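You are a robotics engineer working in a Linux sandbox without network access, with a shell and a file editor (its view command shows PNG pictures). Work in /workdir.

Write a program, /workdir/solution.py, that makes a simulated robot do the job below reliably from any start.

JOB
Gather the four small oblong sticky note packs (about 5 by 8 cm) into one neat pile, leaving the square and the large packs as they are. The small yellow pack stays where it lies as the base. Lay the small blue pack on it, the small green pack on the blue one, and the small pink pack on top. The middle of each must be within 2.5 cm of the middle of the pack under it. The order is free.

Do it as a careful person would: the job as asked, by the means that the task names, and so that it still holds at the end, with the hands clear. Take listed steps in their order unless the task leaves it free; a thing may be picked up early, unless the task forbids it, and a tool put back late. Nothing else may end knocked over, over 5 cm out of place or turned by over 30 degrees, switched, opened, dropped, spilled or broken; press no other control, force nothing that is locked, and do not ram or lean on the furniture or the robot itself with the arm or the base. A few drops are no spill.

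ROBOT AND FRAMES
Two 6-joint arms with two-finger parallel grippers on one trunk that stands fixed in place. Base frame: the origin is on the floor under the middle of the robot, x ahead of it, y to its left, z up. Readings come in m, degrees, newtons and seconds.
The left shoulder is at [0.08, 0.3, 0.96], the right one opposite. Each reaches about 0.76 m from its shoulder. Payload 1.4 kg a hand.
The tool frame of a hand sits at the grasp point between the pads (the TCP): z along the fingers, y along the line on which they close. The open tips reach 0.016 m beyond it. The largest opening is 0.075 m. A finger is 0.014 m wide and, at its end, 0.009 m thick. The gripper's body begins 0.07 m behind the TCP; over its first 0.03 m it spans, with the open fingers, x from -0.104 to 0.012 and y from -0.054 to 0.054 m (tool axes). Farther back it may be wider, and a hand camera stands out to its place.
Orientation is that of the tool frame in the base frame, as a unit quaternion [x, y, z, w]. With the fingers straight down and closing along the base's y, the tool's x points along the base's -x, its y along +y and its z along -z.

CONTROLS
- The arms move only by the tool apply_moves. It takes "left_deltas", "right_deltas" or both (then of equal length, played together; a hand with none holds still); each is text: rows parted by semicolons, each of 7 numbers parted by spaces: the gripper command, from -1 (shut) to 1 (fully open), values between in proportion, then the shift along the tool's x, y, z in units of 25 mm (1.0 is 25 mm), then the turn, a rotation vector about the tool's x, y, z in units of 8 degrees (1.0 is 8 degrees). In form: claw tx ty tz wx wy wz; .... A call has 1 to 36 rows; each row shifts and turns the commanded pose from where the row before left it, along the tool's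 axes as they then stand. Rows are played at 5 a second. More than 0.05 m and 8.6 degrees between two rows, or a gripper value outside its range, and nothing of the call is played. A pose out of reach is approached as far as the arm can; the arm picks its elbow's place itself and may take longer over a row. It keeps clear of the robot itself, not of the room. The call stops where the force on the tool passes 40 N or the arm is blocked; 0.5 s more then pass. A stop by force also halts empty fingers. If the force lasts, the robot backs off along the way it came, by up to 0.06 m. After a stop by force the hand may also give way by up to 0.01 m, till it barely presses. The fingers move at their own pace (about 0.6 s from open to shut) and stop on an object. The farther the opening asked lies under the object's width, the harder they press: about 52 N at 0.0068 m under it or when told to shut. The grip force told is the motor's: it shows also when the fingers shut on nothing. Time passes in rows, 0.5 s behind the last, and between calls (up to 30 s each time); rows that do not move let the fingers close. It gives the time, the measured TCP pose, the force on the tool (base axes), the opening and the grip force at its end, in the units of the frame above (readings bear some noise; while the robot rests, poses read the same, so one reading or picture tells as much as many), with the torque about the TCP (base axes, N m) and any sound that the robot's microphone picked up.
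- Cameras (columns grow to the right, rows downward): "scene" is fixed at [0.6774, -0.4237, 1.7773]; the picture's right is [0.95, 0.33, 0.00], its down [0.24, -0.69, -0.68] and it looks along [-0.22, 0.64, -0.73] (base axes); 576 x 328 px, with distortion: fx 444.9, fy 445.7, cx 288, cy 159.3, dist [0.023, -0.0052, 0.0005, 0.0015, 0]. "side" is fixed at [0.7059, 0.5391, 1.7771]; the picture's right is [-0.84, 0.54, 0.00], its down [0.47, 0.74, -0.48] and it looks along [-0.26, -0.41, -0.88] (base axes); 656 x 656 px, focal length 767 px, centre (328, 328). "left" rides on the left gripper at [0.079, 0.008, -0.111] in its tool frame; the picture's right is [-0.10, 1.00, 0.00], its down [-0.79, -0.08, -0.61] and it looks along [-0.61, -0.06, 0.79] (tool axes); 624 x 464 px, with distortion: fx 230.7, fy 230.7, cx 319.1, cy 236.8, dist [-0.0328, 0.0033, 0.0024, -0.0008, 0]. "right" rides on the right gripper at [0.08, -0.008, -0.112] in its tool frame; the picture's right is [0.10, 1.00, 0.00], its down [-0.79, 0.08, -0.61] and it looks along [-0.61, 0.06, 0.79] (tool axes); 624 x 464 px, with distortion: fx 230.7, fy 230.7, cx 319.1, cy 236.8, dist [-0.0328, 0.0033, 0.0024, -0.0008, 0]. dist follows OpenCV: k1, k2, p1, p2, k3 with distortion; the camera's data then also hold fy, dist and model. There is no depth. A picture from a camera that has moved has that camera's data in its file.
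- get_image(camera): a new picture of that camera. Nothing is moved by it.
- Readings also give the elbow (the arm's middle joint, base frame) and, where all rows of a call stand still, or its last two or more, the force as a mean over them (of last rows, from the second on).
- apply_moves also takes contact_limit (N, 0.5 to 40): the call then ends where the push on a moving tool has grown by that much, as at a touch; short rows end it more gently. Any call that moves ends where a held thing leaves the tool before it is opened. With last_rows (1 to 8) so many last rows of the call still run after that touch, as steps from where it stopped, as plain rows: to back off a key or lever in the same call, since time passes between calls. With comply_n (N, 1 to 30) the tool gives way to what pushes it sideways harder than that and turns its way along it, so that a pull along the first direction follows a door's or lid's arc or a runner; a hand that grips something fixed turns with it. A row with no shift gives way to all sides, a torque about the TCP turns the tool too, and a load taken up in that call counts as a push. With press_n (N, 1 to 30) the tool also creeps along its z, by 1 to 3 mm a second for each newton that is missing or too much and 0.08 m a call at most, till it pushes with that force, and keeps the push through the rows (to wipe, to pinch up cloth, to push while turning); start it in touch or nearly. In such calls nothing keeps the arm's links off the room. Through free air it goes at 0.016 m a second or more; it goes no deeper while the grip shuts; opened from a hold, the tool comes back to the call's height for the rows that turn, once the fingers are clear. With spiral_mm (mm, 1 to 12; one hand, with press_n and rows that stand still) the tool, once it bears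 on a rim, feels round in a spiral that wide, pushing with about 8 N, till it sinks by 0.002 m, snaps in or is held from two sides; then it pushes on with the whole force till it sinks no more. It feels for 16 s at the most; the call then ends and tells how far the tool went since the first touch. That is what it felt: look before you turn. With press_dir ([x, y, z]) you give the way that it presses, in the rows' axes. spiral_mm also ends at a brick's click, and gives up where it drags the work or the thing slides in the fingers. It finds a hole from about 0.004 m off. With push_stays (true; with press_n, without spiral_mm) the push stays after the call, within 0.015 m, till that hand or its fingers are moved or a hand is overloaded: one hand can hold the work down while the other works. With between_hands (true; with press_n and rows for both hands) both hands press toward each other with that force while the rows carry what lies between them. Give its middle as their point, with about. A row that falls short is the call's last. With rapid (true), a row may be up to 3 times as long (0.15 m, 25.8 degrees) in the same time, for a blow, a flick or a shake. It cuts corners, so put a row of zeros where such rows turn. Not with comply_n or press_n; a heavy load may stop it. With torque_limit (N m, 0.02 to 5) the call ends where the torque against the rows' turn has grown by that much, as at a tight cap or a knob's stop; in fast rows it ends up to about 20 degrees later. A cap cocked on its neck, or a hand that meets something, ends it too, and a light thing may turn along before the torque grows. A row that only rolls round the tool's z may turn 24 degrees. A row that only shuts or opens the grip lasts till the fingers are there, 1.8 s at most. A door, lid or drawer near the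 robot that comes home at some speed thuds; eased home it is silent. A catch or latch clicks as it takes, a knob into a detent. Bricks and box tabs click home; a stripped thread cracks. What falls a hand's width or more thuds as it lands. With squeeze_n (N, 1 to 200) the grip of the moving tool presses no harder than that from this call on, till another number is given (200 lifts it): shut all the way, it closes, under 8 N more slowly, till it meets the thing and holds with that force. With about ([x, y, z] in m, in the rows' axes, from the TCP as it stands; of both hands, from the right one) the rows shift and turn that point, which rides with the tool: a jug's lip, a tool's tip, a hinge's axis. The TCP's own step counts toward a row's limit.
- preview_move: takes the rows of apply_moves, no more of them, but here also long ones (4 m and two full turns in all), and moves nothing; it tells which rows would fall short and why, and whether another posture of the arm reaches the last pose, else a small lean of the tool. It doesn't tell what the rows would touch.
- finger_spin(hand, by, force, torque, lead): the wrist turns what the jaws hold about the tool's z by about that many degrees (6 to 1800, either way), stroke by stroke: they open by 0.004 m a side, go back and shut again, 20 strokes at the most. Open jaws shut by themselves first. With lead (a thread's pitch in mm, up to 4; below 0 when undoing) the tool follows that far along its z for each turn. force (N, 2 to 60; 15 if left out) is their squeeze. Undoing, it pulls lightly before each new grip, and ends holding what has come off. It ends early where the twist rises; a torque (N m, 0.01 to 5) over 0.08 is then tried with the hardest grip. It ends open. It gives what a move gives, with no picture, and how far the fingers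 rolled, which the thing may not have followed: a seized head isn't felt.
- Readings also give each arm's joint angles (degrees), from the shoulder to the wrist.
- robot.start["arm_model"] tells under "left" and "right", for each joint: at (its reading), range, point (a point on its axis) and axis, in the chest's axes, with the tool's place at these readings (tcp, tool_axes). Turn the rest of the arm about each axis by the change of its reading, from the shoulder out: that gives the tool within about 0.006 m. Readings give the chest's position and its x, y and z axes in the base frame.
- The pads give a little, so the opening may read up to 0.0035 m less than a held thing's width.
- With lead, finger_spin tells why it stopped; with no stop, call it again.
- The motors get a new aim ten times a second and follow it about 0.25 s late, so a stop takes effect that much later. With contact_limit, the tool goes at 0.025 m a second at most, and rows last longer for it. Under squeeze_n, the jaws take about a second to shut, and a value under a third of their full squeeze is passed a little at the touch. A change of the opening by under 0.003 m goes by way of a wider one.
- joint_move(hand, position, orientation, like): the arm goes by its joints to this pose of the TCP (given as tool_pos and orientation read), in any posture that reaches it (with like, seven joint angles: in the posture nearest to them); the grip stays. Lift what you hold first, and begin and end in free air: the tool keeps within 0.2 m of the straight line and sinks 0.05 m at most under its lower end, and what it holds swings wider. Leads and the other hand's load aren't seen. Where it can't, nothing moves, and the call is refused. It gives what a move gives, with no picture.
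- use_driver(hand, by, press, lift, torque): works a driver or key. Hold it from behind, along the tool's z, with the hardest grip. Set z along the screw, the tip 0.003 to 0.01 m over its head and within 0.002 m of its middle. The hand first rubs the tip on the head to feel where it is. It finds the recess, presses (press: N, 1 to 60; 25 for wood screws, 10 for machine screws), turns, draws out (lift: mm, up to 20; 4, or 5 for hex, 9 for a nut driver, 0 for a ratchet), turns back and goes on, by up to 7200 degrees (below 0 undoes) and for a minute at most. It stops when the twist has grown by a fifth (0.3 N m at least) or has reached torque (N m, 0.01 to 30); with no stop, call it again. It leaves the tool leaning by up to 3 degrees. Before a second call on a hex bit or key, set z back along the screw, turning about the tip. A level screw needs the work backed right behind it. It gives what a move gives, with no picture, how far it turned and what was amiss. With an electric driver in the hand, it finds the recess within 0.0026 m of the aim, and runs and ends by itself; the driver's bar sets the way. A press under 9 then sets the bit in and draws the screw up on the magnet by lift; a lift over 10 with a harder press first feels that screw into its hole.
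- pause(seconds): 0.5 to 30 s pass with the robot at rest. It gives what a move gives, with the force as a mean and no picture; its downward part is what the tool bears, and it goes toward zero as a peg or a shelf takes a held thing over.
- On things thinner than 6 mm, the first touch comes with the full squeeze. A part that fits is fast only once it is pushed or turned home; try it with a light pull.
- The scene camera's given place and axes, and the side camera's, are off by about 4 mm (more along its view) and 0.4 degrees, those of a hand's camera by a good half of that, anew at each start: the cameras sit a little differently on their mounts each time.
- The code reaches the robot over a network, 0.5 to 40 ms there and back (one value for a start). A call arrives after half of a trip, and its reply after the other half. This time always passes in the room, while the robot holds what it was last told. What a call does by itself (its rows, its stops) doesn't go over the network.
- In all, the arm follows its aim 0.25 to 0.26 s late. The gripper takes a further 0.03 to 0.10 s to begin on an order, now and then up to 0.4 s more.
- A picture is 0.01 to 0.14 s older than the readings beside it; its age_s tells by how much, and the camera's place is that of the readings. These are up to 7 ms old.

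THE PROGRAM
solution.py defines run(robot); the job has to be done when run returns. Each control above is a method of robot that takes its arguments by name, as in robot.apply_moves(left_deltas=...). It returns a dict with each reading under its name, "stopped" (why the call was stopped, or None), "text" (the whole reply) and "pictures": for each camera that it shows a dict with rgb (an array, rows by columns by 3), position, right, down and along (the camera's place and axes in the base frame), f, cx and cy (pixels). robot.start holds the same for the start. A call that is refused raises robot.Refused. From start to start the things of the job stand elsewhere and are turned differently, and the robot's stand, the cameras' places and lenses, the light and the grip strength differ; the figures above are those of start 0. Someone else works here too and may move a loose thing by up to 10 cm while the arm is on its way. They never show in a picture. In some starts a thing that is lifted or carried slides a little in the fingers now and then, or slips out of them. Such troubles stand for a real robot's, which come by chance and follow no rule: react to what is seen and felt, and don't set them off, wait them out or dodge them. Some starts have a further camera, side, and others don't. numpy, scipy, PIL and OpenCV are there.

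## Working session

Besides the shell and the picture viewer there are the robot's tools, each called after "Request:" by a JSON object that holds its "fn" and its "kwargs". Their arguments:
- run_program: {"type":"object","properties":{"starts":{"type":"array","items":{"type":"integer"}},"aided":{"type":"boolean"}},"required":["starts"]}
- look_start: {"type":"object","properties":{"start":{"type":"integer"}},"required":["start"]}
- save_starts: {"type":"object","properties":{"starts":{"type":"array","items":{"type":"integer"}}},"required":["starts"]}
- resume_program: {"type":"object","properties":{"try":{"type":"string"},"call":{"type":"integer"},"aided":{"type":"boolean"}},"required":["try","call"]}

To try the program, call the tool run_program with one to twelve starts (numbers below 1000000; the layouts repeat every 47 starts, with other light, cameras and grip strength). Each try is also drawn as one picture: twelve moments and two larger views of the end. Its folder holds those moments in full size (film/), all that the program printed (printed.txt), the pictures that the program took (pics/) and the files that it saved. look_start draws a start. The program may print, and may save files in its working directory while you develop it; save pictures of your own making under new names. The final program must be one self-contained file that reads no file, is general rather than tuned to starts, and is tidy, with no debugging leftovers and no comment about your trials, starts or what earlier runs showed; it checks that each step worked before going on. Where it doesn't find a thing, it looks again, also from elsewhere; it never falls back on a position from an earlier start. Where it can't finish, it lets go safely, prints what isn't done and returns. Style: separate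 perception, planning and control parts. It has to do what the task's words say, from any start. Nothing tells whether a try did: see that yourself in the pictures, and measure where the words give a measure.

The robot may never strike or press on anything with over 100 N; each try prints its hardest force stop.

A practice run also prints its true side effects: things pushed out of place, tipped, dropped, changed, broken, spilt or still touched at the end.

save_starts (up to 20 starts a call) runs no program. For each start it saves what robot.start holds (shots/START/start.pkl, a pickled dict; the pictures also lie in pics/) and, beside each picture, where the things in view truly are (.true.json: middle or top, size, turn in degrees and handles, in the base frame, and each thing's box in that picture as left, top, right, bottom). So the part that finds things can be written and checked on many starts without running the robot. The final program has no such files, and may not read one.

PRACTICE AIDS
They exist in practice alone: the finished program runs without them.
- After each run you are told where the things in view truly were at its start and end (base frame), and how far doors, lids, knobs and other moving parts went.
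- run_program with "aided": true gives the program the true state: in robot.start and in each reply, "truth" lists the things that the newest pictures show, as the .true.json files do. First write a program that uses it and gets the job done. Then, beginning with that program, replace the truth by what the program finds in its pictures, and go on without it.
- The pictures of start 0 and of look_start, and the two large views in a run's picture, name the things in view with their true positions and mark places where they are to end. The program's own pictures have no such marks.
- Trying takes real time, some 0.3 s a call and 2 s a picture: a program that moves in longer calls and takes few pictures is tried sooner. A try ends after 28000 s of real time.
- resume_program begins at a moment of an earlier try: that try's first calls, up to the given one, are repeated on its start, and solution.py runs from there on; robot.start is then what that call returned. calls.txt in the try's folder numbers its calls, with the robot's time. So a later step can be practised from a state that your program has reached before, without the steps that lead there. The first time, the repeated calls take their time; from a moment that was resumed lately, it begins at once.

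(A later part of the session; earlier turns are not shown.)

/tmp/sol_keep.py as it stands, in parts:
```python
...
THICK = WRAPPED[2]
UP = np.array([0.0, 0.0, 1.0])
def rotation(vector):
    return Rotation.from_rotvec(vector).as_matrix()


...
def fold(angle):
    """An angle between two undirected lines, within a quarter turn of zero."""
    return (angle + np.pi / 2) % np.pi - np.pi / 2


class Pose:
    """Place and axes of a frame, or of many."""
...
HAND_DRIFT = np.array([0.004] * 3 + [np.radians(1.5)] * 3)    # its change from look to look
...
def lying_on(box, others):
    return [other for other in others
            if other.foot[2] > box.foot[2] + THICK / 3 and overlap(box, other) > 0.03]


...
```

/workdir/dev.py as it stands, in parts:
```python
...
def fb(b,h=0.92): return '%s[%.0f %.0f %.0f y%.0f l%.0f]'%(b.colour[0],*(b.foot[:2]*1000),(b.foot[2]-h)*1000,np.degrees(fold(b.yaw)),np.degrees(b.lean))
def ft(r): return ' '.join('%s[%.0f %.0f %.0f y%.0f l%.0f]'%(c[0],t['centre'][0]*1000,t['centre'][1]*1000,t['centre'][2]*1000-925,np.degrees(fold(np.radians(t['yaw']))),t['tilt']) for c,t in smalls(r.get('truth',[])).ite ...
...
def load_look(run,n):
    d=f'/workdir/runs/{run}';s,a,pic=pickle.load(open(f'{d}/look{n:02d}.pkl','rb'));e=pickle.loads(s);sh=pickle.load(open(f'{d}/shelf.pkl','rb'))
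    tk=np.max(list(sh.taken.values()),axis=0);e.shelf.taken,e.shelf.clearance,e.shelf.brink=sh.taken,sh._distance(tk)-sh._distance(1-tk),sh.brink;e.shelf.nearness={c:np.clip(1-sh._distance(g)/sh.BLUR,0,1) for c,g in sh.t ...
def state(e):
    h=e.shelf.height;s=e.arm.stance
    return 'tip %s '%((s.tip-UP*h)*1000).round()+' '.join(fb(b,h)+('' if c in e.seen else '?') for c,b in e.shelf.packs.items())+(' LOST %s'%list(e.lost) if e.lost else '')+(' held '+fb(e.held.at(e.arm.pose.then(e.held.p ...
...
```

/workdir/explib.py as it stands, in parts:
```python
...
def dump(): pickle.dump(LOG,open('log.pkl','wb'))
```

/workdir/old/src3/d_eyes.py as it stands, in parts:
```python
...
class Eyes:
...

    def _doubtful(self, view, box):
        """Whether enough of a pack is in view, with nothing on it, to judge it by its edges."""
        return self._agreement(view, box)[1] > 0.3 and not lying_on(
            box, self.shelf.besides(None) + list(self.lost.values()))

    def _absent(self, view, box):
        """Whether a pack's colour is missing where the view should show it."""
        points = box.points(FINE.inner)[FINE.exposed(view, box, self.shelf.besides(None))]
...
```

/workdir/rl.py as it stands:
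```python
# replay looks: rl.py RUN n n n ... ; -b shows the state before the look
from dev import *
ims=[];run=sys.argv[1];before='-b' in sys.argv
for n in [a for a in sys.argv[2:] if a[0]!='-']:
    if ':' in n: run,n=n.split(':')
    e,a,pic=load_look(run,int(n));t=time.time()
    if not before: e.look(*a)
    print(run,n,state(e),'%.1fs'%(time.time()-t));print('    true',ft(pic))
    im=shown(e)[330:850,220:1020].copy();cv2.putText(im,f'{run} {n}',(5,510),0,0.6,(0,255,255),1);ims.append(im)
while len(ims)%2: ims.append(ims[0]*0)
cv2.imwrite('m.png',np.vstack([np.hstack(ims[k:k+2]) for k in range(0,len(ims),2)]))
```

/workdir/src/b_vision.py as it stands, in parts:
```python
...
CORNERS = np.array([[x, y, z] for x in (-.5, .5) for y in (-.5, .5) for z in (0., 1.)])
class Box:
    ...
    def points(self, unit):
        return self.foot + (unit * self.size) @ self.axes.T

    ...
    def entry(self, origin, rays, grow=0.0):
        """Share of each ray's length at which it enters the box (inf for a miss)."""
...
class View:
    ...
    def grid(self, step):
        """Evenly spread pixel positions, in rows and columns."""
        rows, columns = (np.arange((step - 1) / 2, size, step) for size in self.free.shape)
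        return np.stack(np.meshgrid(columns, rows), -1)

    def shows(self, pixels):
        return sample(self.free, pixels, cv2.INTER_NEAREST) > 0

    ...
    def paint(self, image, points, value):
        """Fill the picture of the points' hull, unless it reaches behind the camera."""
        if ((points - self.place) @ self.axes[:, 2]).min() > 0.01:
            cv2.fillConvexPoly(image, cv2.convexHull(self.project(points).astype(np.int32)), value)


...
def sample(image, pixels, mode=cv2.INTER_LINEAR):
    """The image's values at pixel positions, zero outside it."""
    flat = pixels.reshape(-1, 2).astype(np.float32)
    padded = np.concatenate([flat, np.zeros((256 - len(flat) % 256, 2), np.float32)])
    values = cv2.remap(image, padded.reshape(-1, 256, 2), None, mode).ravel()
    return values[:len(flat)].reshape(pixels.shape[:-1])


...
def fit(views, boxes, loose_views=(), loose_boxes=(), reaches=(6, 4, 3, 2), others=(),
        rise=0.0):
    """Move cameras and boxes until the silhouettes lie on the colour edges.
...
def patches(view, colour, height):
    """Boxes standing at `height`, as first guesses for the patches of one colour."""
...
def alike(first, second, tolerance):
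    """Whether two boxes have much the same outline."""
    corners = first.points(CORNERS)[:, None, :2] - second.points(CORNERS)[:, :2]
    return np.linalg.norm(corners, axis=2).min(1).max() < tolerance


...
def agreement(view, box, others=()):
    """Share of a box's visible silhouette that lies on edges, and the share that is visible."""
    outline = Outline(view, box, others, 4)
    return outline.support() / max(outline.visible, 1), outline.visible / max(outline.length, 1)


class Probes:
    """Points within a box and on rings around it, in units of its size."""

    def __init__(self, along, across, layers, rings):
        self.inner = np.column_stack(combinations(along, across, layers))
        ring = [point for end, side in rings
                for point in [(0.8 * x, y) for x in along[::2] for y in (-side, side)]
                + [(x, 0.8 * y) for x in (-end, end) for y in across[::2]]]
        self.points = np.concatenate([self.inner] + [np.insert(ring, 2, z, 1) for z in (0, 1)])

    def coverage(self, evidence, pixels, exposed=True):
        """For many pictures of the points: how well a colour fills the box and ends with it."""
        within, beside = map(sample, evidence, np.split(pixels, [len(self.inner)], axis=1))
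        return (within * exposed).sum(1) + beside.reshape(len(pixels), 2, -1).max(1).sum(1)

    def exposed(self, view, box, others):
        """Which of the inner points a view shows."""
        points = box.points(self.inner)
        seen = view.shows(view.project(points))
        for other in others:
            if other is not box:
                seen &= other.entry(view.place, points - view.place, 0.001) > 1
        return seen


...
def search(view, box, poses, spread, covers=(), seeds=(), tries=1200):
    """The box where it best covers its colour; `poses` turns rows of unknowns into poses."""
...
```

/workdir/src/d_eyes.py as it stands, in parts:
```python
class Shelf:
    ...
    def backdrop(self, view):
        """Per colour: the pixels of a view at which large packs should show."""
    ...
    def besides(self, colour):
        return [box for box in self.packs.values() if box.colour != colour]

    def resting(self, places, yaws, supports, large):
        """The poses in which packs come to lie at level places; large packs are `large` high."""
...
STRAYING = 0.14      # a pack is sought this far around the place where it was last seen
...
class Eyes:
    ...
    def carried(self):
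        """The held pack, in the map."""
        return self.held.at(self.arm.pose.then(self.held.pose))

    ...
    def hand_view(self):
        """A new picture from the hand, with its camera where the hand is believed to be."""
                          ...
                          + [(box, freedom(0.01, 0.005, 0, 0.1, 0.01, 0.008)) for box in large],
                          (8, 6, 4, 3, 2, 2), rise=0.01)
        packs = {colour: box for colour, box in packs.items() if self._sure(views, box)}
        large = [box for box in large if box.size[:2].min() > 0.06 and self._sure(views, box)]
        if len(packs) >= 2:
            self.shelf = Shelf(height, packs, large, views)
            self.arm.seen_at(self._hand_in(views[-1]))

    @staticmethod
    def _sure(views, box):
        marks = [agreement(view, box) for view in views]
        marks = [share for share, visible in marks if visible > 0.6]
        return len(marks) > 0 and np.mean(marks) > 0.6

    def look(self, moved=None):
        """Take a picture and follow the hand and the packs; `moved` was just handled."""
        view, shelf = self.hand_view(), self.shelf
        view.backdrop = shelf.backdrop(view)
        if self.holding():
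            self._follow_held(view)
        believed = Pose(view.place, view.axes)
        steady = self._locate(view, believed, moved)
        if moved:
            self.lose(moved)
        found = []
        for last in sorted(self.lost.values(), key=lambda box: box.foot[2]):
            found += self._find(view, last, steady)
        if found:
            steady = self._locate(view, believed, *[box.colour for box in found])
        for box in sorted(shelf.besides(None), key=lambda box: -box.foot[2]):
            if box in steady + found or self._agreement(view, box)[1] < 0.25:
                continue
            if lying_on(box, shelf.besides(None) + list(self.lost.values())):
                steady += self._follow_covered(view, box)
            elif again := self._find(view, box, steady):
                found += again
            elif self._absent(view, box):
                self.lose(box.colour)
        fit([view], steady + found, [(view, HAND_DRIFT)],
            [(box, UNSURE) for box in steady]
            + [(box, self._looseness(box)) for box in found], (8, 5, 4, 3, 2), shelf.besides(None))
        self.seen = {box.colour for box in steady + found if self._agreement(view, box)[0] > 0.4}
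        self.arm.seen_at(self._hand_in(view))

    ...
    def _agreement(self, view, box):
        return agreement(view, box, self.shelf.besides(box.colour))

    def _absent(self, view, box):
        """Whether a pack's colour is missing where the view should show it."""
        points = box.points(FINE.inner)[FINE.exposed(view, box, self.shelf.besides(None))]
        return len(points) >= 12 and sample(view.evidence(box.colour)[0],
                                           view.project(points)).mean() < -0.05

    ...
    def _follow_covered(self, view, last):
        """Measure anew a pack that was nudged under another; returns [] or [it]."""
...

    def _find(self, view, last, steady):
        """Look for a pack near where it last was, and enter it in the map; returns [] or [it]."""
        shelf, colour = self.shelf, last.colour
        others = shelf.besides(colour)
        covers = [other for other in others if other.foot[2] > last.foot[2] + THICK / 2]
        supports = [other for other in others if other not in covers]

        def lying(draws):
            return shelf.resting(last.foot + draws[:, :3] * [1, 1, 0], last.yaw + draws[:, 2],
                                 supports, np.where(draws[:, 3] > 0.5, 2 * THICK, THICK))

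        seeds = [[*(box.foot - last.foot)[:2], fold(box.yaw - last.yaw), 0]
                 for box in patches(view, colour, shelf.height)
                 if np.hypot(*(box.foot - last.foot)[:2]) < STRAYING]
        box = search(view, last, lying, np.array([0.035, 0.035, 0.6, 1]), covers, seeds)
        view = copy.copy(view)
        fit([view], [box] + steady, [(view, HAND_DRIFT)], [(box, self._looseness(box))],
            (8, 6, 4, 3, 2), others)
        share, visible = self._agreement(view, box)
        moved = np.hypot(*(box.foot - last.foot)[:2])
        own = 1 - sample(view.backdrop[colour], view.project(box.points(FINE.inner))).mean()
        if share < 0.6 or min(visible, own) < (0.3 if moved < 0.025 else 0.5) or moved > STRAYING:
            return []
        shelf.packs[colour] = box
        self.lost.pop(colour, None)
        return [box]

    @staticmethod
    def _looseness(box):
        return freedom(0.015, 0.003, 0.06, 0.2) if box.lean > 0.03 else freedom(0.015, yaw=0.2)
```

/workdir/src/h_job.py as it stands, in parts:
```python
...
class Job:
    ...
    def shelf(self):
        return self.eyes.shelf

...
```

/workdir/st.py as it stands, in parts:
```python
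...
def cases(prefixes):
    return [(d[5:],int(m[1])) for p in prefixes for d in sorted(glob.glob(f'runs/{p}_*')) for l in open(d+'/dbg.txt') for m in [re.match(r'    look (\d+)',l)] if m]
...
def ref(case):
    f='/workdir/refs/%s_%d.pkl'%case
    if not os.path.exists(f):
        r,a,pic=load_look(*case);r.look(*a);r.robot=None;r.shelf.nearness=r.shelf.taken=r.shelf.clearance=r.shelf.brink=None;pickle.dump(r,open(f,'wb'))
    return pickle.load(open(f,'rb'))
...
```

View /workdir/m.png

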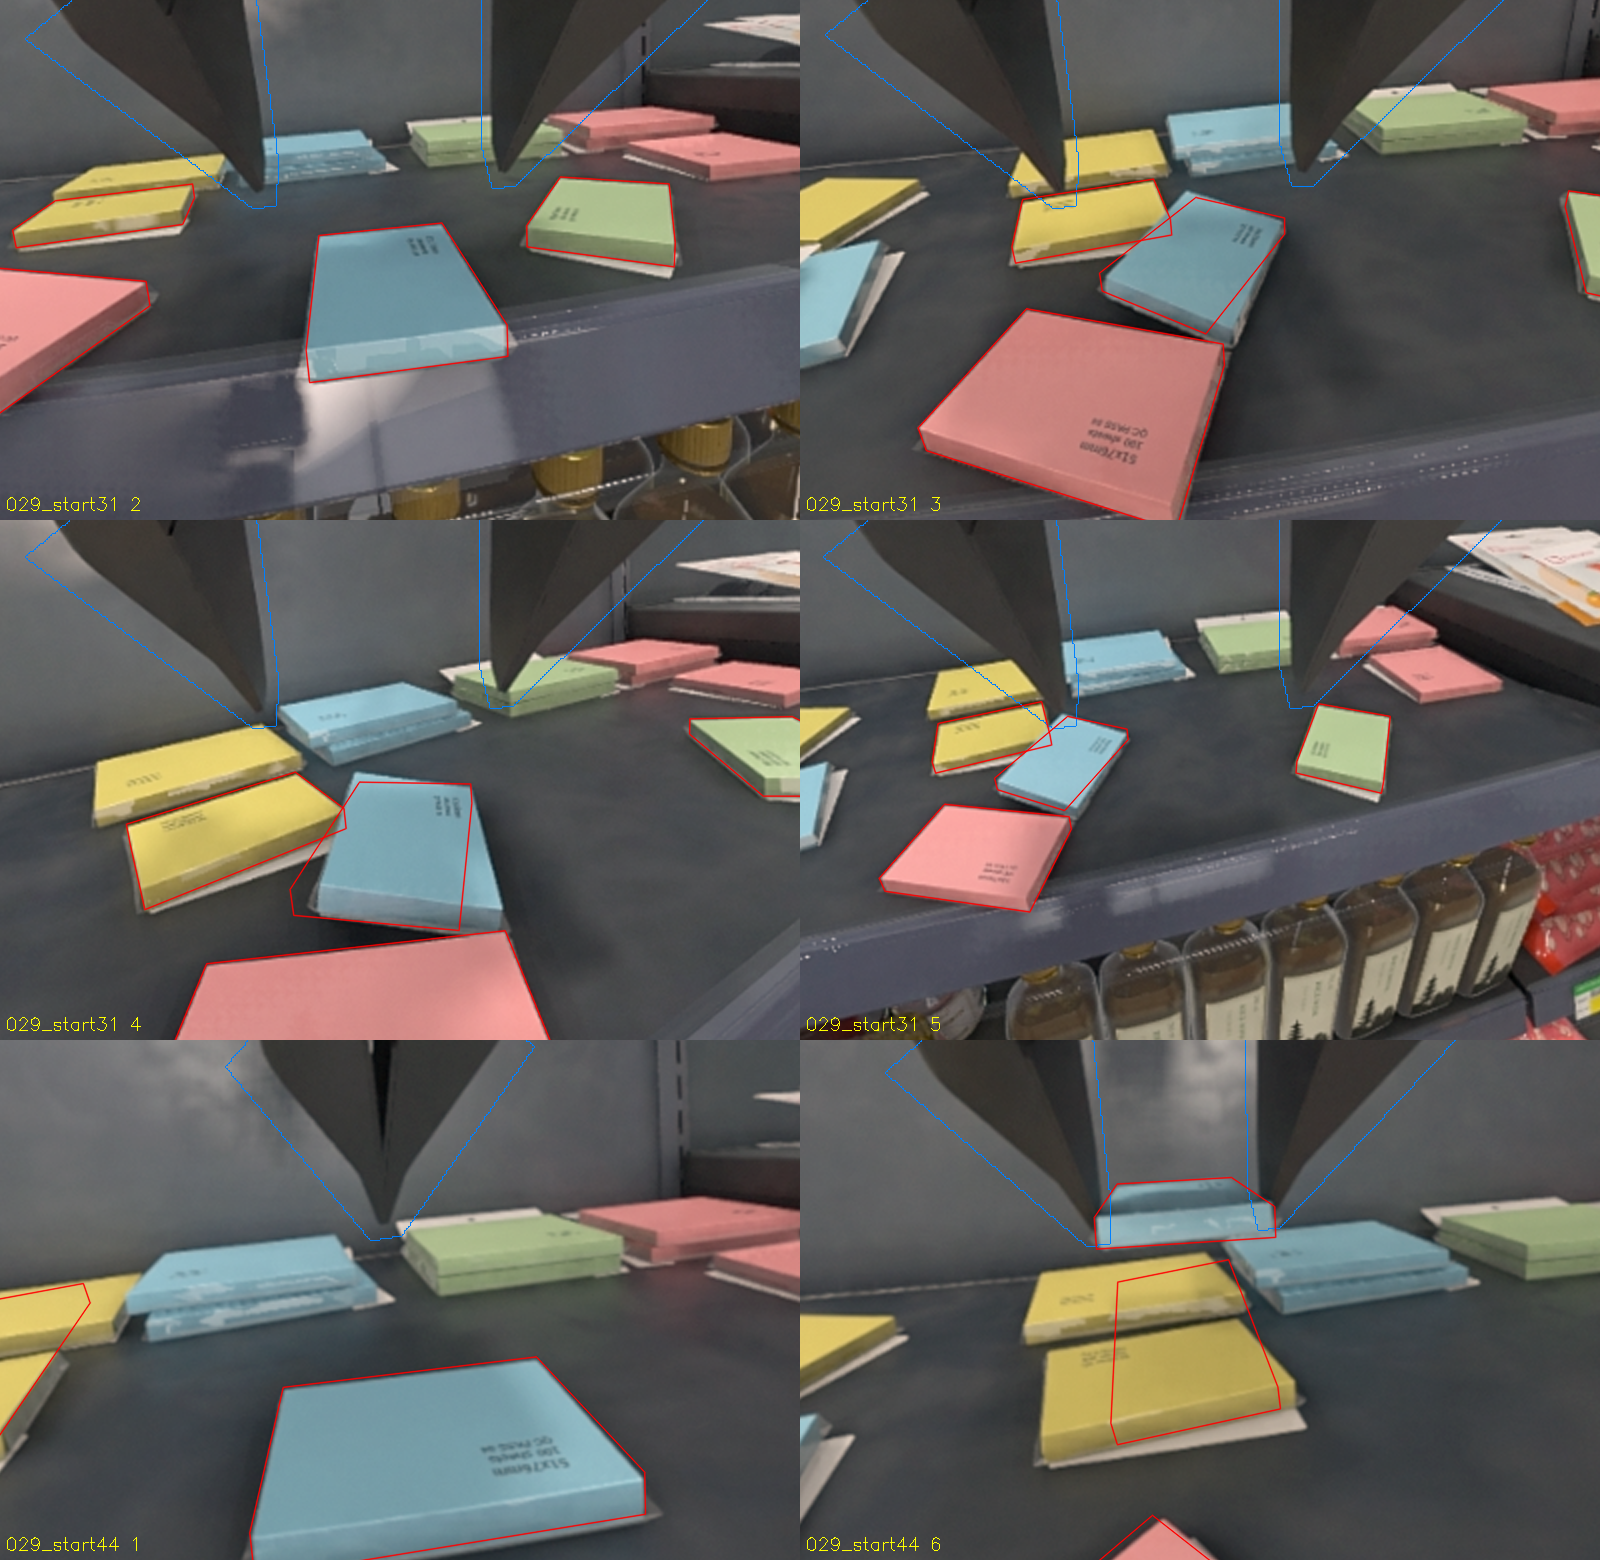

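```bash
cd /workdir; mkdir -p old/src6; cp src/*.py old/src6/; cat > lk.py <<'EOF'
# statistics of the area likeness on cached reference looks
from st import *
from ev import true_foot
def likeness(view, box, others):
    pixels = view.grid(2).reshape(-1, 2)
    around = np.zeros_like(view.free)
    view.paint(around, box.points(CORNERS * [1.6, 1.9, 2] - 0.5 * UP), 1)
    pixels = pixels[sample(around * view.free, pixels, cv2.INTER_NEAREST) > 0]
    if len(pixels)==0: return 0,0,0,0
    rays = view.rays(pixels) @ view.axes.T
    nearest = np.min([np.full(len(rays), np.inf)] + [o.entry(view.place, rays) for o in others], axis=0)
    inside = box.entry(view.place, rays) < nearest
    shown = sample(view.tint[box.colour], pixels) > 0.06
    own = shown & (sample(view.backdrop[box.colour], pixels, cv2.INTER_NEAREST) == 0)
    hit,miss,extra=(inside&own).sum(),(inside&~shown).sum(),(own&~inside).sum()
    return hit/max(hit+miss+extra,1),hit,miss,extra
def one(case):
    cv2.setNumThreads(1)
    r=ref(case);e,a,pic=load_look(*case);r.robot=e.robot
    for k in ('nearness','taken','clearance','brink'): setattr(r.shelf,k,getattr(e.shelf,k))
    v=r.hand_view();v.backdrop=r.shelf.backdrop(v)
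    if r.held is not None: v.paint(v.free,r.carried.points(CORNERS*[1.06,1.08,1.3]-0.15*UP),0)
    out=[]
    for c,b in r.shelf.packs.items():
        o=r.shelf.besides(c);sh,vis=agreement(v,b,o)
        out.append((case,c,bool(lying_on(b,o)),*likeness(v,b,o),sh,vis,np.linalg.norm(b.foot-v.place),c in r.seen))
    return out
if __name__=='__main__':
    C=cases(sys.argv[1:])
    with mp.Pool(2) as pool: R=sum(pool.map(one,C),[])
    pickle.dump(R,open('lk.pkl','wb'))
    U=[r for r in R if not r[2] and r[8]>0.25]
    print(len(U),np.percentile([r[3] for r in U],[1,2,5,10,25,50,75])*100,np.percentile([r[7] for r in U],[1,2,5,10,25,50,75])*100)
    for r in sorted(U,key=lambda r:r[3])[:50]: print(r[0],r[1],'L %.2f hit %d miss %d extra %d share %.2f vis %.2f d %.2f'%r[3:10],r[10])
EOF
ls refs | cut -c1-3 | sort | uniq -c; nproc; export OMP_NUM_THREADS=1; time python lk.py 024
```

```text
     92 024
2
362 [ 0.   0.   1.8 78.1 86.4 91.6 94.3] [ 52.9  64.5  72.5  78.8  90.   97.8 100. ]
('024_start15', 2) green L 0.00 hit 0 miss 0 extra 0 share 1.00 vis 0.53 d 0.12 True
('024_start15', 6) pink L 0.00 hit 0 miss 0 extra 0 share 0.82 vis 0.30 d 0.10 False
('024_start16', 1) green L 0.00 hit 0 miss 0 extra 0 share 1.00 vis 0.52 d 0.14 True
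('024_start16', 2) green L 0.00 hit 0 miss 0 extra 0 share 0.97 vis 0.45 d 0.13 True
('024_start16', 3) pink L 0.00 hit 0 miss 0 extra 0 share 0.31 vis 0.38 d 0.11 False
('024_start16', 7) pink L 0.00 hit 0 miss 0 extra 0 share 1.00 vis 0.30 d 0.11 True
('024_start16', 11) pink L 0.00 hit 0 miss 0 extra 0 share 0.83 vis 0.39 d 0.11 True
('024_start16', 12) pink L 0.00 hit 0 miss 0 extra 0 share 0.90 vis 0.29 d 0.11 True
('024_start18', 4) pink L 0.00 hit 0 miss 0 extra 0 share 1.00 vis 0.51 d 0.14 True
('024_start19', 2) pink L 0.00 hit 0 miss 0 extra 0 share 1.00 vis 0.29 d 0.13 True
('024_start20', 2) green L 0.00 hit 0 miss 0 extra 0 share 1.00 vis 0.60 d 0.13 True
('024_start20', 3) pink L 0.00 hit 0 miss 0 extra 0 share 1.00 vis 0.45 d 0.13 True
('024_start20', 7) pink L 0.00 hit 0 miss 0 extra 0 share 1.00 vis 0.43 d 0.13 True
('024_start23', 7) pink L 0.00 hit 0 miss 0 extra 0 share 1.00 vis 0.46 d 0.13 True
('024_start24', 1) yellow L 0.00 hit 0 miss 0 extra 0 share 1.00 vis 0.30 d 0.19 True
('024_start36', 3) pink L 0.00 hit 0 miss 0 extra 0 share 0.97 vis 0.51 d 0.12 True
('024_start36', 14) pink L 0.00 hit 0 miss 0 extra 0 share 1.00 vis 0.51 d 0.12 True
('024_start36', 15) pink L 0.00 hit 0 miss 0 extra 0 share 1.00 vis 0.57 d 0.11 True
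('024_start39', 3) pink L 0.00 hit 0 miss 0 extra 0 share 1.00 vis 0.35 d 0.13 True
('024_start36', 15) blue L 0.36 hit 284 miss 407 extra 100 share 0.93 vis 0.53 d 0.18 True
('024_start16', 10) blue L 0.66 hit 150 miss 67 extra 9 share 0.88 vis 0.81 d 0.36 True
('024_start24', 6) blue L 0.67 hit 170 miss 76 extra 7 share 0.73 vis 1.00 d 0.36 True
('024_start24', 5) blue L 0.70 hit 214 miss 80 extra 12 share 0.73 vis 1.00 d 0.36 True
('024_start36', 2) blue L 0.71 hit 1182 miss 19 extra 460 share 0.95 vis 1.00 d 0.16 True
('024_start39', 19) green L 0.74 hit 390 miss 96 extra 44 share 0.91 vis 0.79 d 0.21 True
('024_start16', 15) pink L 0.74 hit 1421 miss 0 extra 502 share 1.00 vis 1.00 d 0.16 True
('024_start36', 13) blue L 0.76 hit 543 miss 160 extra 13 share 0.58 vis 1.00 d 0.26 True
('024_start16', 9) blue L 0.76 hit 244 miss 70 extra 6 share 0.87 vis 0.89 d 0.35 True
('024_start23', 7) blue L 0.76 hit 1293 miss 398 extra 3 share 1.00 vis 0.64 d 0.16 True
('024_start36', 2) yellow L 0.77 hit 112 miss 0 extra 34 share 0.94 vis 0.41 d 0.29 True
('024_start36', 12) blue L 0.77 hit 636 miss 172 extra 18 share 0.69 vis 1.00 d 0.25 True
('024_start16', 3) yellow L 0.77 hit 1451 miss 0 extra 425 share 1.00 vis 0.60 d 0.17 True
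('024_start36', 1) blue L 0.78 hit 1507 miss 7 extra 428 share 0.92 vis 1.00 d 0.17 True
('024_start39', 5) green L 0.78 hit 94 miss 2 extra 25 share 0.94 vis 0.56 d 0.32 True
('024_start39', 16) green L 0.78 hit 492 miss 97 extra 44 share 0.92 vis 0.85 d 0.21 True
('024_start36', 1) pink L 0.78 hit 650 miss 0 extra 186 share 0.98 vis 1.00 d 0.26 True
('024_start15', 5) pink L 0.78 hit 284 miss 0 extra 80 share 0.83 vis 0.39 d 0.32 True
('024_start26', 13) green L 0.78 hit 474 miss 67 extra 63 share 0.69 vis 0.63 d 0.20 True
('024_start39', 17) green L 0.79 hit 462 miss 88 extra 37 share 0.85 vis 0.84 d 0.22 True
('024_start39', 6) green L 0.79 hit 137 miss 0 extra 37 share 0.97 vis 1.00 d 0.44 True
('024_start15', 5) blue L 0.79 hit 260 miss 51 extra 17 share 0.95 vis 1.00 d 0.35 True
('024_start16', 2) yellow L 0.80 hit 186 miss 10 extra 37 share 0.64 vis 0.51 d 0.31 True
('024_start20', 2) yellow L 0.80 hit 269 miss 12 extra 55 share 0.67 vis 0.56 d 0.27 True
('024_start15', 4) blue L 0.80 hit 308 miss 57 extra 18 share 0.88 vis 1.00 d 0.36 True
('024_start15', 2) blue L 0.81 hit 1402 miss 37 extra 301 share 0.95 vis 0.88 d 0.16 True
('024_start16', 1) yellow L 0.81 hit 216 miss 6 extra 46 share 0.73 vis 0.68 d 0.31 True
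('024_start39', 12) green L 0.81 hit 480 miss 79 extra 35 share 0.98 vis 1.00 d 0.24 True
('024_start18', 1) pink L 0.81 hit 238 miss 0 extra 56 share 1.00 vis 0.82 d 0.31 True
('024_start20', 6) pink L 0.81 hit 512 miss 2 extra 117 share 0.90 vis 0.48 d 0.28 True
('024_start39', 20) green L 0.81 hit 454 miss 69 extra 35 share 0.92 vis 0.81 d 0.22 True
real	1m16.567s
user	2m23.385s
sys	0m4.188s
```

```bash
cd /workdir; python - <<'EOF'
import re
p='src/b_vision.py';s=open(p).read()
s=s.replace('''class Probes:
''','''def likeness(view, box, others=()):
    """Where a box's picture and its colour coincide, as a share of where either is found.

    What large packs of that colour account for is left out.
    """
    pixels = view.grid(3).reshape(-1, 2)
    pixels = pixels[view.shows(pixels)]
    rays = view.rays(pixels) @ view.axes.T
    near = np.isfinite(box.entry(view.place, rays, 0.022))
    pixels, rays = pixels[near], rays[near]
    inside = np.isfinite(entry := box.entry(view.place, rays))
    for other in others:
        inside &= entry <= other.entry(view.place, rays)
    tint = sample(view.tint[box.colour], pixels)
    shown = tint > 0.3 * np.percentile([0.15, *tint[tint > 0.05]], 75)
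    own = shown & (sample(view.backdrop[box.colour], pixels, cv2.INTER_NEAREST) == 0)
    return (inside & own).sum() / ((own | inside & ~shown).sum() + 1)


class Probes:
''')
open(p,'w').write(s)
s=open('lk.py').read()
a=s.index('def likeness');b=s.index('def one')
s=s[:a]+s[b:]
s=s.replace('*likeness(v,b,o),sh','likeness(v,b,o),0,0,0,sh').replace("[:50]","[:25]")
open('lk.py','w').write(s)
EOF
export OMP_NUM_THREADS=1; time python lk.py 024 029_start31 029_start44 2>&1 | tail -30; sed -i 's/glob.glob(f.runs\/{p}_\*.)/glob.glob(f"runs\/{p}*")/' st.py ev.py; grep -n glob st.py ev.py
```

```text
362 [68.5 75.  78.1 81.6 89.3 93.2 95.9] [ 52.9  64.5  72.5  78.8  90.   97.8 100. ]
('024_start36', 15) blue L 0.31 hit 0 miss 0 extra 0 share 0.93 vis 0.53 d 0.18 True
('024_start36', 2) blue L 0.59 hit 0 miss 0 extra 0 share 0.95 vis 1.00 d 0.16 True
('024_start24', 6) blue L 0.68 hit 0 miss 0 extra 0 share 0.73 vis 1.00 d 0.36 True
('024_start39', 19) green L 0.68 hit 0 miss 0 extra 0 share 0.91 vis 0.79 d 0.21 True
('024_start16', 10) blue L 0.69 hit 0 miss 0 extra 0 share 0.88 vis 0.81 d 0.36 True
('024_start15', 2) blue L 0.70 hit 0 miss 0 extra 0 share 0.95 vis 0.88 d 0.16 True
('024_start24', 5) blue L 0.72 hit 0 miss 0 extra 0 share 0.73 vis 1.00 d 0.36 True
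('024_start36', 12) blue L 0.75 hit 0 miss 0 extra 0 share 0.69 vis 1.00 d 0.25 True
('024_start39', 14) green L 0.76 hit 0 miss 0 extra 0 share 1.00 vis 0.51 d 0.27 True
('024_start36', 13) blue L 0.76 hit 0 miss 0 extra 0 share 0.58 vis 1.00 d 0.26 True
('024_start16', 9) blue L 0.76 hit 0 miss 0 extra 0 share 0.87 vis 0.89 d 0.35 True
('024_start19', 10) green L 0.77 hit 0 miss 0 extra 0 share 0.88 vis 0.58 d 0.26 True
('024_start39', 17) green L 0.77 hit 0 miss 0 extra 0 share 0.85 vis 0.84 d 0.22 True
('024_start15', 5) blue L 0.77 hit 0 miss 0 extra 0 share 0.95 vis 1.00 d 0.35 True
('024_start26', 13) green L 0.78 hit 0 miss 0 extra 0 share 0.69 vis 0.63 d 0.20 True
('024_start39', 12) green L 0.78 hit 0 miss 0 extra 0 share 0.98 vis 1.00 d 0.24 True
('024_start23', 7) blue L 0.78 hit 0 miss 0 extra 0 share 1.00 vis 0.64 d 0.16 True
('024_start39', 16) green L 0.78 hit 0 miss 0 extra 0 share 0.92 vis 0.85 d 0.21 True
('024_start24', 8) green L 0.78 hit 0 miss 0 extra 0 share 0.72 vis 1.00 d 0.27 True
('024_start36', 1) pink L 0.78 hit 0 miss 0 extra 0 share 0.98 vis 1.00 d 0.26 True
('024_start24', 2) blue L 0.78 hit 0 miss 0 extra 0 share 0.76 vis 1.00 d 0.17 True
('024_start36', 14) blue L 0.79 hit 0 miss 0 extra 0 share 0.95 vis 0.76 d 0.18 True
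('024_start26', 6) green L 0.79 hit 0 miss 0 extra 0 share 0.82 vis 1.00 d 0.39 True
('024_start36', 2) yellow L 0.79 hit 0 miss 0 extra 0 share 0.94 vis 0.41 d 0.29 True
('024_start15', 4) blue L 0.79 hit 0 miss 0 extra 0 share 0.88 vis 1.00 d 0.36 True
st.py:5:    return [(d[5:],int(m[1])) for p in prefixes for d in sorted(glob.glob(f"runs/{p}*")) for l in open(d+'/dbg.txt') for m in [re.match(r'    look (\d+)',l)] if m]
ev.py:8:        for d in sorted(glob.glob(f"runs/{p}*")):
real	0m13.778s
user	0m23.692s
sys	0m1.849s
```

```bash
cd /workdir; export OMP_NUM_THREADS=1; python rl.py 024_start36 15 2 024_start39:19 024_start15:2
```

```text
024_start36 15 tip [668. 324.  36.] y[690 332 0 y79 l0] p[581 355 0 y-18 l0] b[693 331 10 y21 l0] held g[691 329 34 y13 l2] 1.0s
    true b[698 318 10 y19 l0] y[690 320 0 y78 l0] g[698 316 33 y11 l2] p[586 341 0 y-20 l0]
024_start36 2 tip [604. 211.  33.] y[689 331 0 y79 l0] b[611 215 0 y43 l0] g[645 93 0 y54 l0] p[581 355 0 y-18 l0] 0.9s
    true b[614 204 0 y42 l0] y[690 320 0 y78 l0] g[649 84 0 y53 l0] p[586 341 0 y-20 l0]
024_start39 19 tip [565. 358.  39.] y[619 333 0 y-81 l0] b[621 334 10 y-48 l0] g[622 336 20 y-48 l0] p[549 296 0 y-67 l0] 1.0s
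    true b[620 336 10 y-48 l0] y[623 336 0 y-82 l0] g[623 336 20 y-47 l0] p[546 296 0 y-67 l0]
024_start15 2 tip [610. 163.  28.] y[648 331 -0 y-81 l0] b[611 164 -0 y10 l0] g[539 85 -0 y10 l0] p[544 345 -0 y86 l0]? 0.9s
    true b[609 167 0 y9 l0] y[642 332 0 y-82 l0] g[534 89 0 y9 l0] p[548 349 0 y86 l0]
```

View /workdir/m.png

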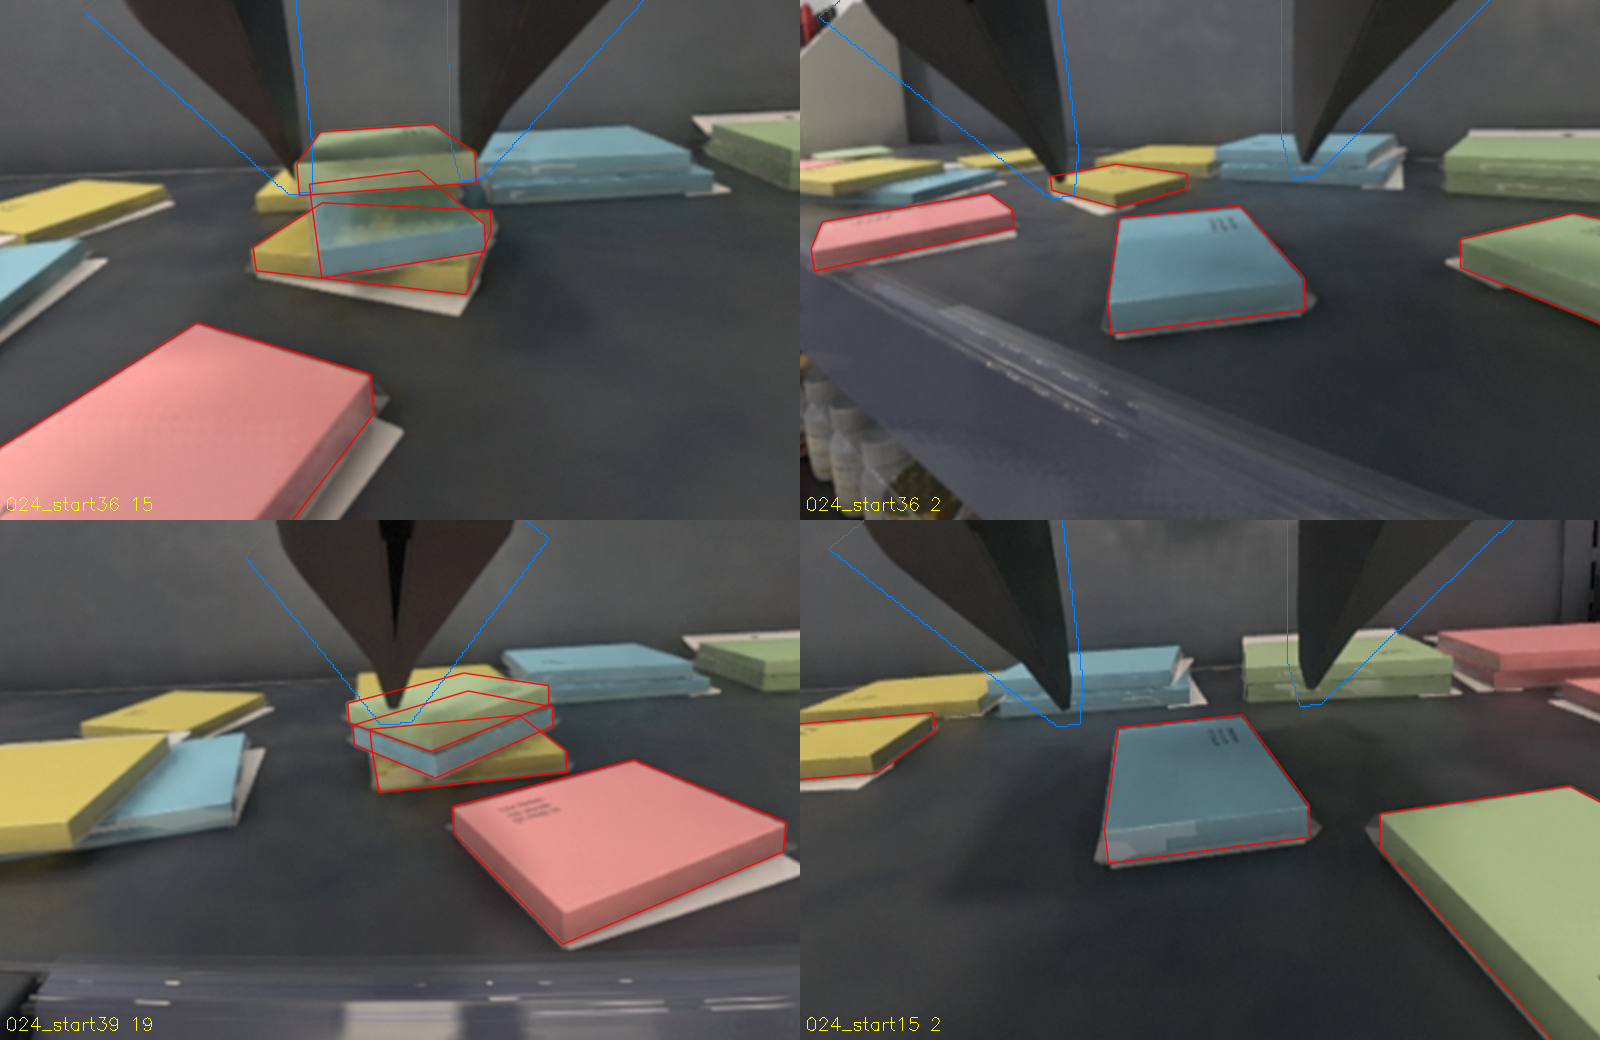

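```bash
cd /workdir; python - <<'EOF'
p='src/b_vision.py';s=open(p).read()
s=s.replace("    shown = tint > 0.3 * np.percentile([0.15, *tint[tint > 0.05]], 75)\n","    shown = tint > max(0.055, 0.3 * np.percentile([0, *tint], 90))\n")
open(p,'w').write(s)
p='src/d_eyes.py';s=open(p).read()
a=s.index('    def _find(');b=s.index('    @staticmethod\n    def _looseness')
s=s[:a]+'''    def _find(self, view, last, steady):
        """Look for a pack near where it last was, and enter it in the map; returns [] or [it]."""
        colour, others = last.colour, self.shelf.besides(last.colour)
        rated = []
        for box, handicap in self._guesses(view, last):
            trial = copy.copy(view)
            fit([trial], [box] + steady, [(trial, HAND_DRIFT)], [(box, self._looseness(box))],
                (8, 6, 4, 3, 2), others)
            (share, visible), like = agreement(trial, box, others), likeness(trial, box, others)
            moved = np.hypot(*(box.foot - last.foot)[:2])
            if visible > (0.25 if alike(box, last, 0.015) else 0.4) and moved < STRAYING:
                rated.append((like + share / 2 - handicap, min(share - 0.6, like - 0.45), box))
                if min(share, like) > 0.85:
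                    break
        _, margin, box = max(rated, key=lambda entry: entry[0], default=(0, -1, None))
        if margin < 0:
            return []
        self.shelf.packs[colour] = box
        self.lost.pop(colour, None)
        return [box]

    def _guesses(self, view, last):
        """How a pack may lie, each with a handicap: as it did, at rest elsewhere, propped up."""
        shelf, colour = self.shelf, last.colour
        others = shelf.besides(colour)
        covers = [other for other in others if other.foot[2] > last.foot[2] + THICK / 2]
        supports = [other for other in others if other not in covers]

        def lying(draws):
            return shelf.resting(last.foot + draws[:, :3] * [1, 1, 0], last.yaw + draws[:, 2],
                                 supports, np.where(draws[:, 3] > 0.5, 2 * THICK, THICK))

        def propped(draws):
            axes = rotation(draws[:, 2:]) @ rested.axes
            rise = (np.abs(axes[:, 2, :2]) - np.abs(rested.axes[2, :2])) @ rested.size[:2] / 2
            return Pose(rested.foot + np.column_stack([draws[:, :2], rise]), axes)

        if colour not in self.lost:
            yield copy.copy(last), 0.0
        seeds = [[*(box.foot - last.foot)[:2], fold(box.yaw - last.yaw), 0]
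                 for box in patches(view, colour, shelf.height)
                 if np.hypot(*(box.foot - last.foot)[:2]) < STRAYING]
        rested = search(view, last, lying, np.array([0.035, 0.035, 0.6, 1]), covers, seeds)
        yield copy.copy(rested), 0.05
        yield search(view, rested, propped, np.array([0.01, 0.01, 0.17, 0.17, 0.25]), covers), 0.17

'''+s[b:]
s=s.replace('''            if box in steady + found or self._agreement(view, box)[1] < 0.25:
                continue
            if lying_on(box, shelf.besides(None) + list(self.lost.values())):
                steady += self._follow_covered(view, box)
            elif again := self._find(view, box, steady):
                found += again
''','''            if box in found or self._agreement(view, box)[1] < 0.25:
                continue
            if lying_on(box, shelf.besides(None) + list(self.lost.values())):
                steady += [] if box in steady else self._follow_covered(view, box)
            elif box in steady and not self._doubtful(view, box):
                continue
            elif again := self._find(view, box, [other for other in steady if other is not box]):
                steady, found = [other for other in steady if other is not box], found + again
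''')
s=s.replace('''    def _absent(self''','''    def _doubtful(self, view, box):
        """Whether a pack that is near and in good view matches its model only so-so."""
        share, visible = self._agreement(view, box)
        return (visible > 0.4 and np.linalg.norm(box.foot - view.place) < 0.25
                and min(share, likeness(view, box, self.shelf.besides(box.colour))) < 0.75)

    def _absent(self''')
open(p,'w').write(s)
EOF
cat > tf.py <<'EOF'
# replay with the guesses printed: tf.py RUN:n ...
from dev import *
_l=likeness
def likeness(v,b,o=()):
    r=_l(v,b,o);print('      ',sys._getframe(1).f_code.co_name,fb(b,H),'like %.2f'%r,'share %.2f vis %.2f'%agreement(v,b,o));return r
import dev;dev.likeness=likeness
ims=[]
for arg in sys.argv[1:]:
    run,n=arg.split(':');e,a,pic=load_look(run,int(n));H=e.shelf.height;t=time.time();e.look(*a)
    print(arg,state(e),'%.1fs'%(time.time()-t));print('    true',ft(pic))
    im=shown(e)[330:850,220:1020].copy();cv2.putText(im,arg,(5,510),0,0.6,(0,255,255),1);ims.append(im)
while len(ims)%2: ims.append(ims[0]*0)
cv2.imwrite('m.png',np.vstack([np.hstack(ims[k:k+2]) for k in range(0,len(ims),2)]))
EOF
export OMP_NUM_THREADS=1; python tf.py 029_start31:3 029_start31:4 029_start31:5 029_start44:1 029_start44:6 029_start44:7
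```

```text
       _find b[552 290 0 y-37 l0] like 0.84 share 0.63 vis 0.87
       _find b[548 289 3 y-30 l10] like 0.93 share 0.96 vis 0.88
       _doubtful p[482 334 0 y67 l0] like 0.97 share 0.98 vis 1.00
029_start31:3 tip [505. 297.  61.] y[597 342 0 y-82 l0] g[513 104 0 y-39 l0] p[482 334 0 y67 l0] b[548 289 3 y-30 l10] 2.9s
    true b[543 279 5 y-29 l11] y[592 333 0 y-82 l0] g[510 98 0 y-39 l0] p[484 324 0 y67 l0]
       _doubtful y[597 342 0 y-82 l0] like 0.93 share 1.00 vis 0.55
       _doubtful p[482 334 0 y67 l0] like 0.98 share 1.00 vis 0.52
       _find b[553 288 0 y-41 l0] like 0.74 share 0.44 vis 0.90
       _find b[551 285 0 y-33 l0] like 0.84 share 0.43 vis 0.90
       _find b[543 289 6 y-29 l10] like 0.93 share 0.98 vis 0.84
029_start31:4 tip [537. 297.  61.] y[597 342 0 y-82 l0] g[513 104 0 y-39 l0] p[482 334 0 y67 l0] b[542 289 6 y-29 l10] 2.6s
    true b[543 279 5 y-29 l11] y[592 333 0 y-82 l0] g[510 98 0 y-39 l0] p[484 324 0 y67 l0]
       _find b[552 290 0 y-37 l0] like 0.84 share 0.68 vis 0.82
       _find b[548 290 3 y-30 l7] like 0.87 share 0.86 vis 0.83
029_start31:5 tip [411. 240. 116.] y[597 342 0 y-82 l0] g[513 105 0 y-39 l0] p[482 334 0 y67 l0] b[548 289 2 y-30 l7] 2.7s
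    true b[543 279 5 y-29 l11] y[592 333 0 y-82 l0] g[510 98 0 y-39 l0] p[484 324 0 y67 l0]
       _find y[688 336 -0 y-82 l0] like 0.93 share 0.36 vis 0.34
       _find y[700 320 10 y1 l15] like 0.92 share 0.90 vis 0.33
       _find y[701 322 11 y3 l17] like 0.92 share 0.89 vis 0.29
       _doubtful b[634 183 -0 y83 l0] like 0.76 share 1.00 vis 0.97
029_start44:1 tip [675. 183.  51.] y[686 332 -0 y-82 l0]? b[634 184 -0 y83 l0] g[578 42 -0 y83 l0] p[577 331 -0 y38 l0]? 2.7s
    true b[642 183 0 y83 l0] y[692 332 0 y-82 l0] g[587 36 0 y83 l0] p[589 330 0 y38 l0]
       _doubtful y[698 319 10 y-2 l14] like 0.61 share 0.47 vis 0.52
       _find y[698 318 10 y-1 l14] like 0.60 share 0.42 vis 0.58
       _find y[682 327 0 y-83 l0] like 0.93 share 1.00 vis 0.64
       _find p[578 330 -0 y37 l0] like 0.96 share 1.00 vis 0.25
029_start44:6 tip [675. 316.  58.] y[682 327 0 y-83 l0] g[578 41 -0 y83 l0]? p[578 330 -0 y37 l0]? held b[695 315 56 y-3 l1] 1.2s
    true b[713 321 57 y-2 l1] y[692 332 0 y-82 l0] g[587 36 0 y83 l0] p[589 330 0 y38 l0]
       _find b[685 311 18 y86 l11] like 0.74 share 0.76 vis 0.68
       _find b[681 310 21 y88 l11] like 0.74 share 0.74 vis 0.67
       _doubtful p[577 332 -0 y38 l0] like 0.97 share 0.96 vis 0.87
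029_start44:7 tip [614. 323.  68.] y[698 319 10 y-1 l14] g[578 41 -0 y83 l0]? p[577 333 -0 y38 l0] b[685 311 18 y89 l11] 2.8s
    true b[714 325 10 y1 l0] y[692 332 0 y-82 l0] g[587 36 0 y83 l0] p[589 330 0 y38 l0]
```

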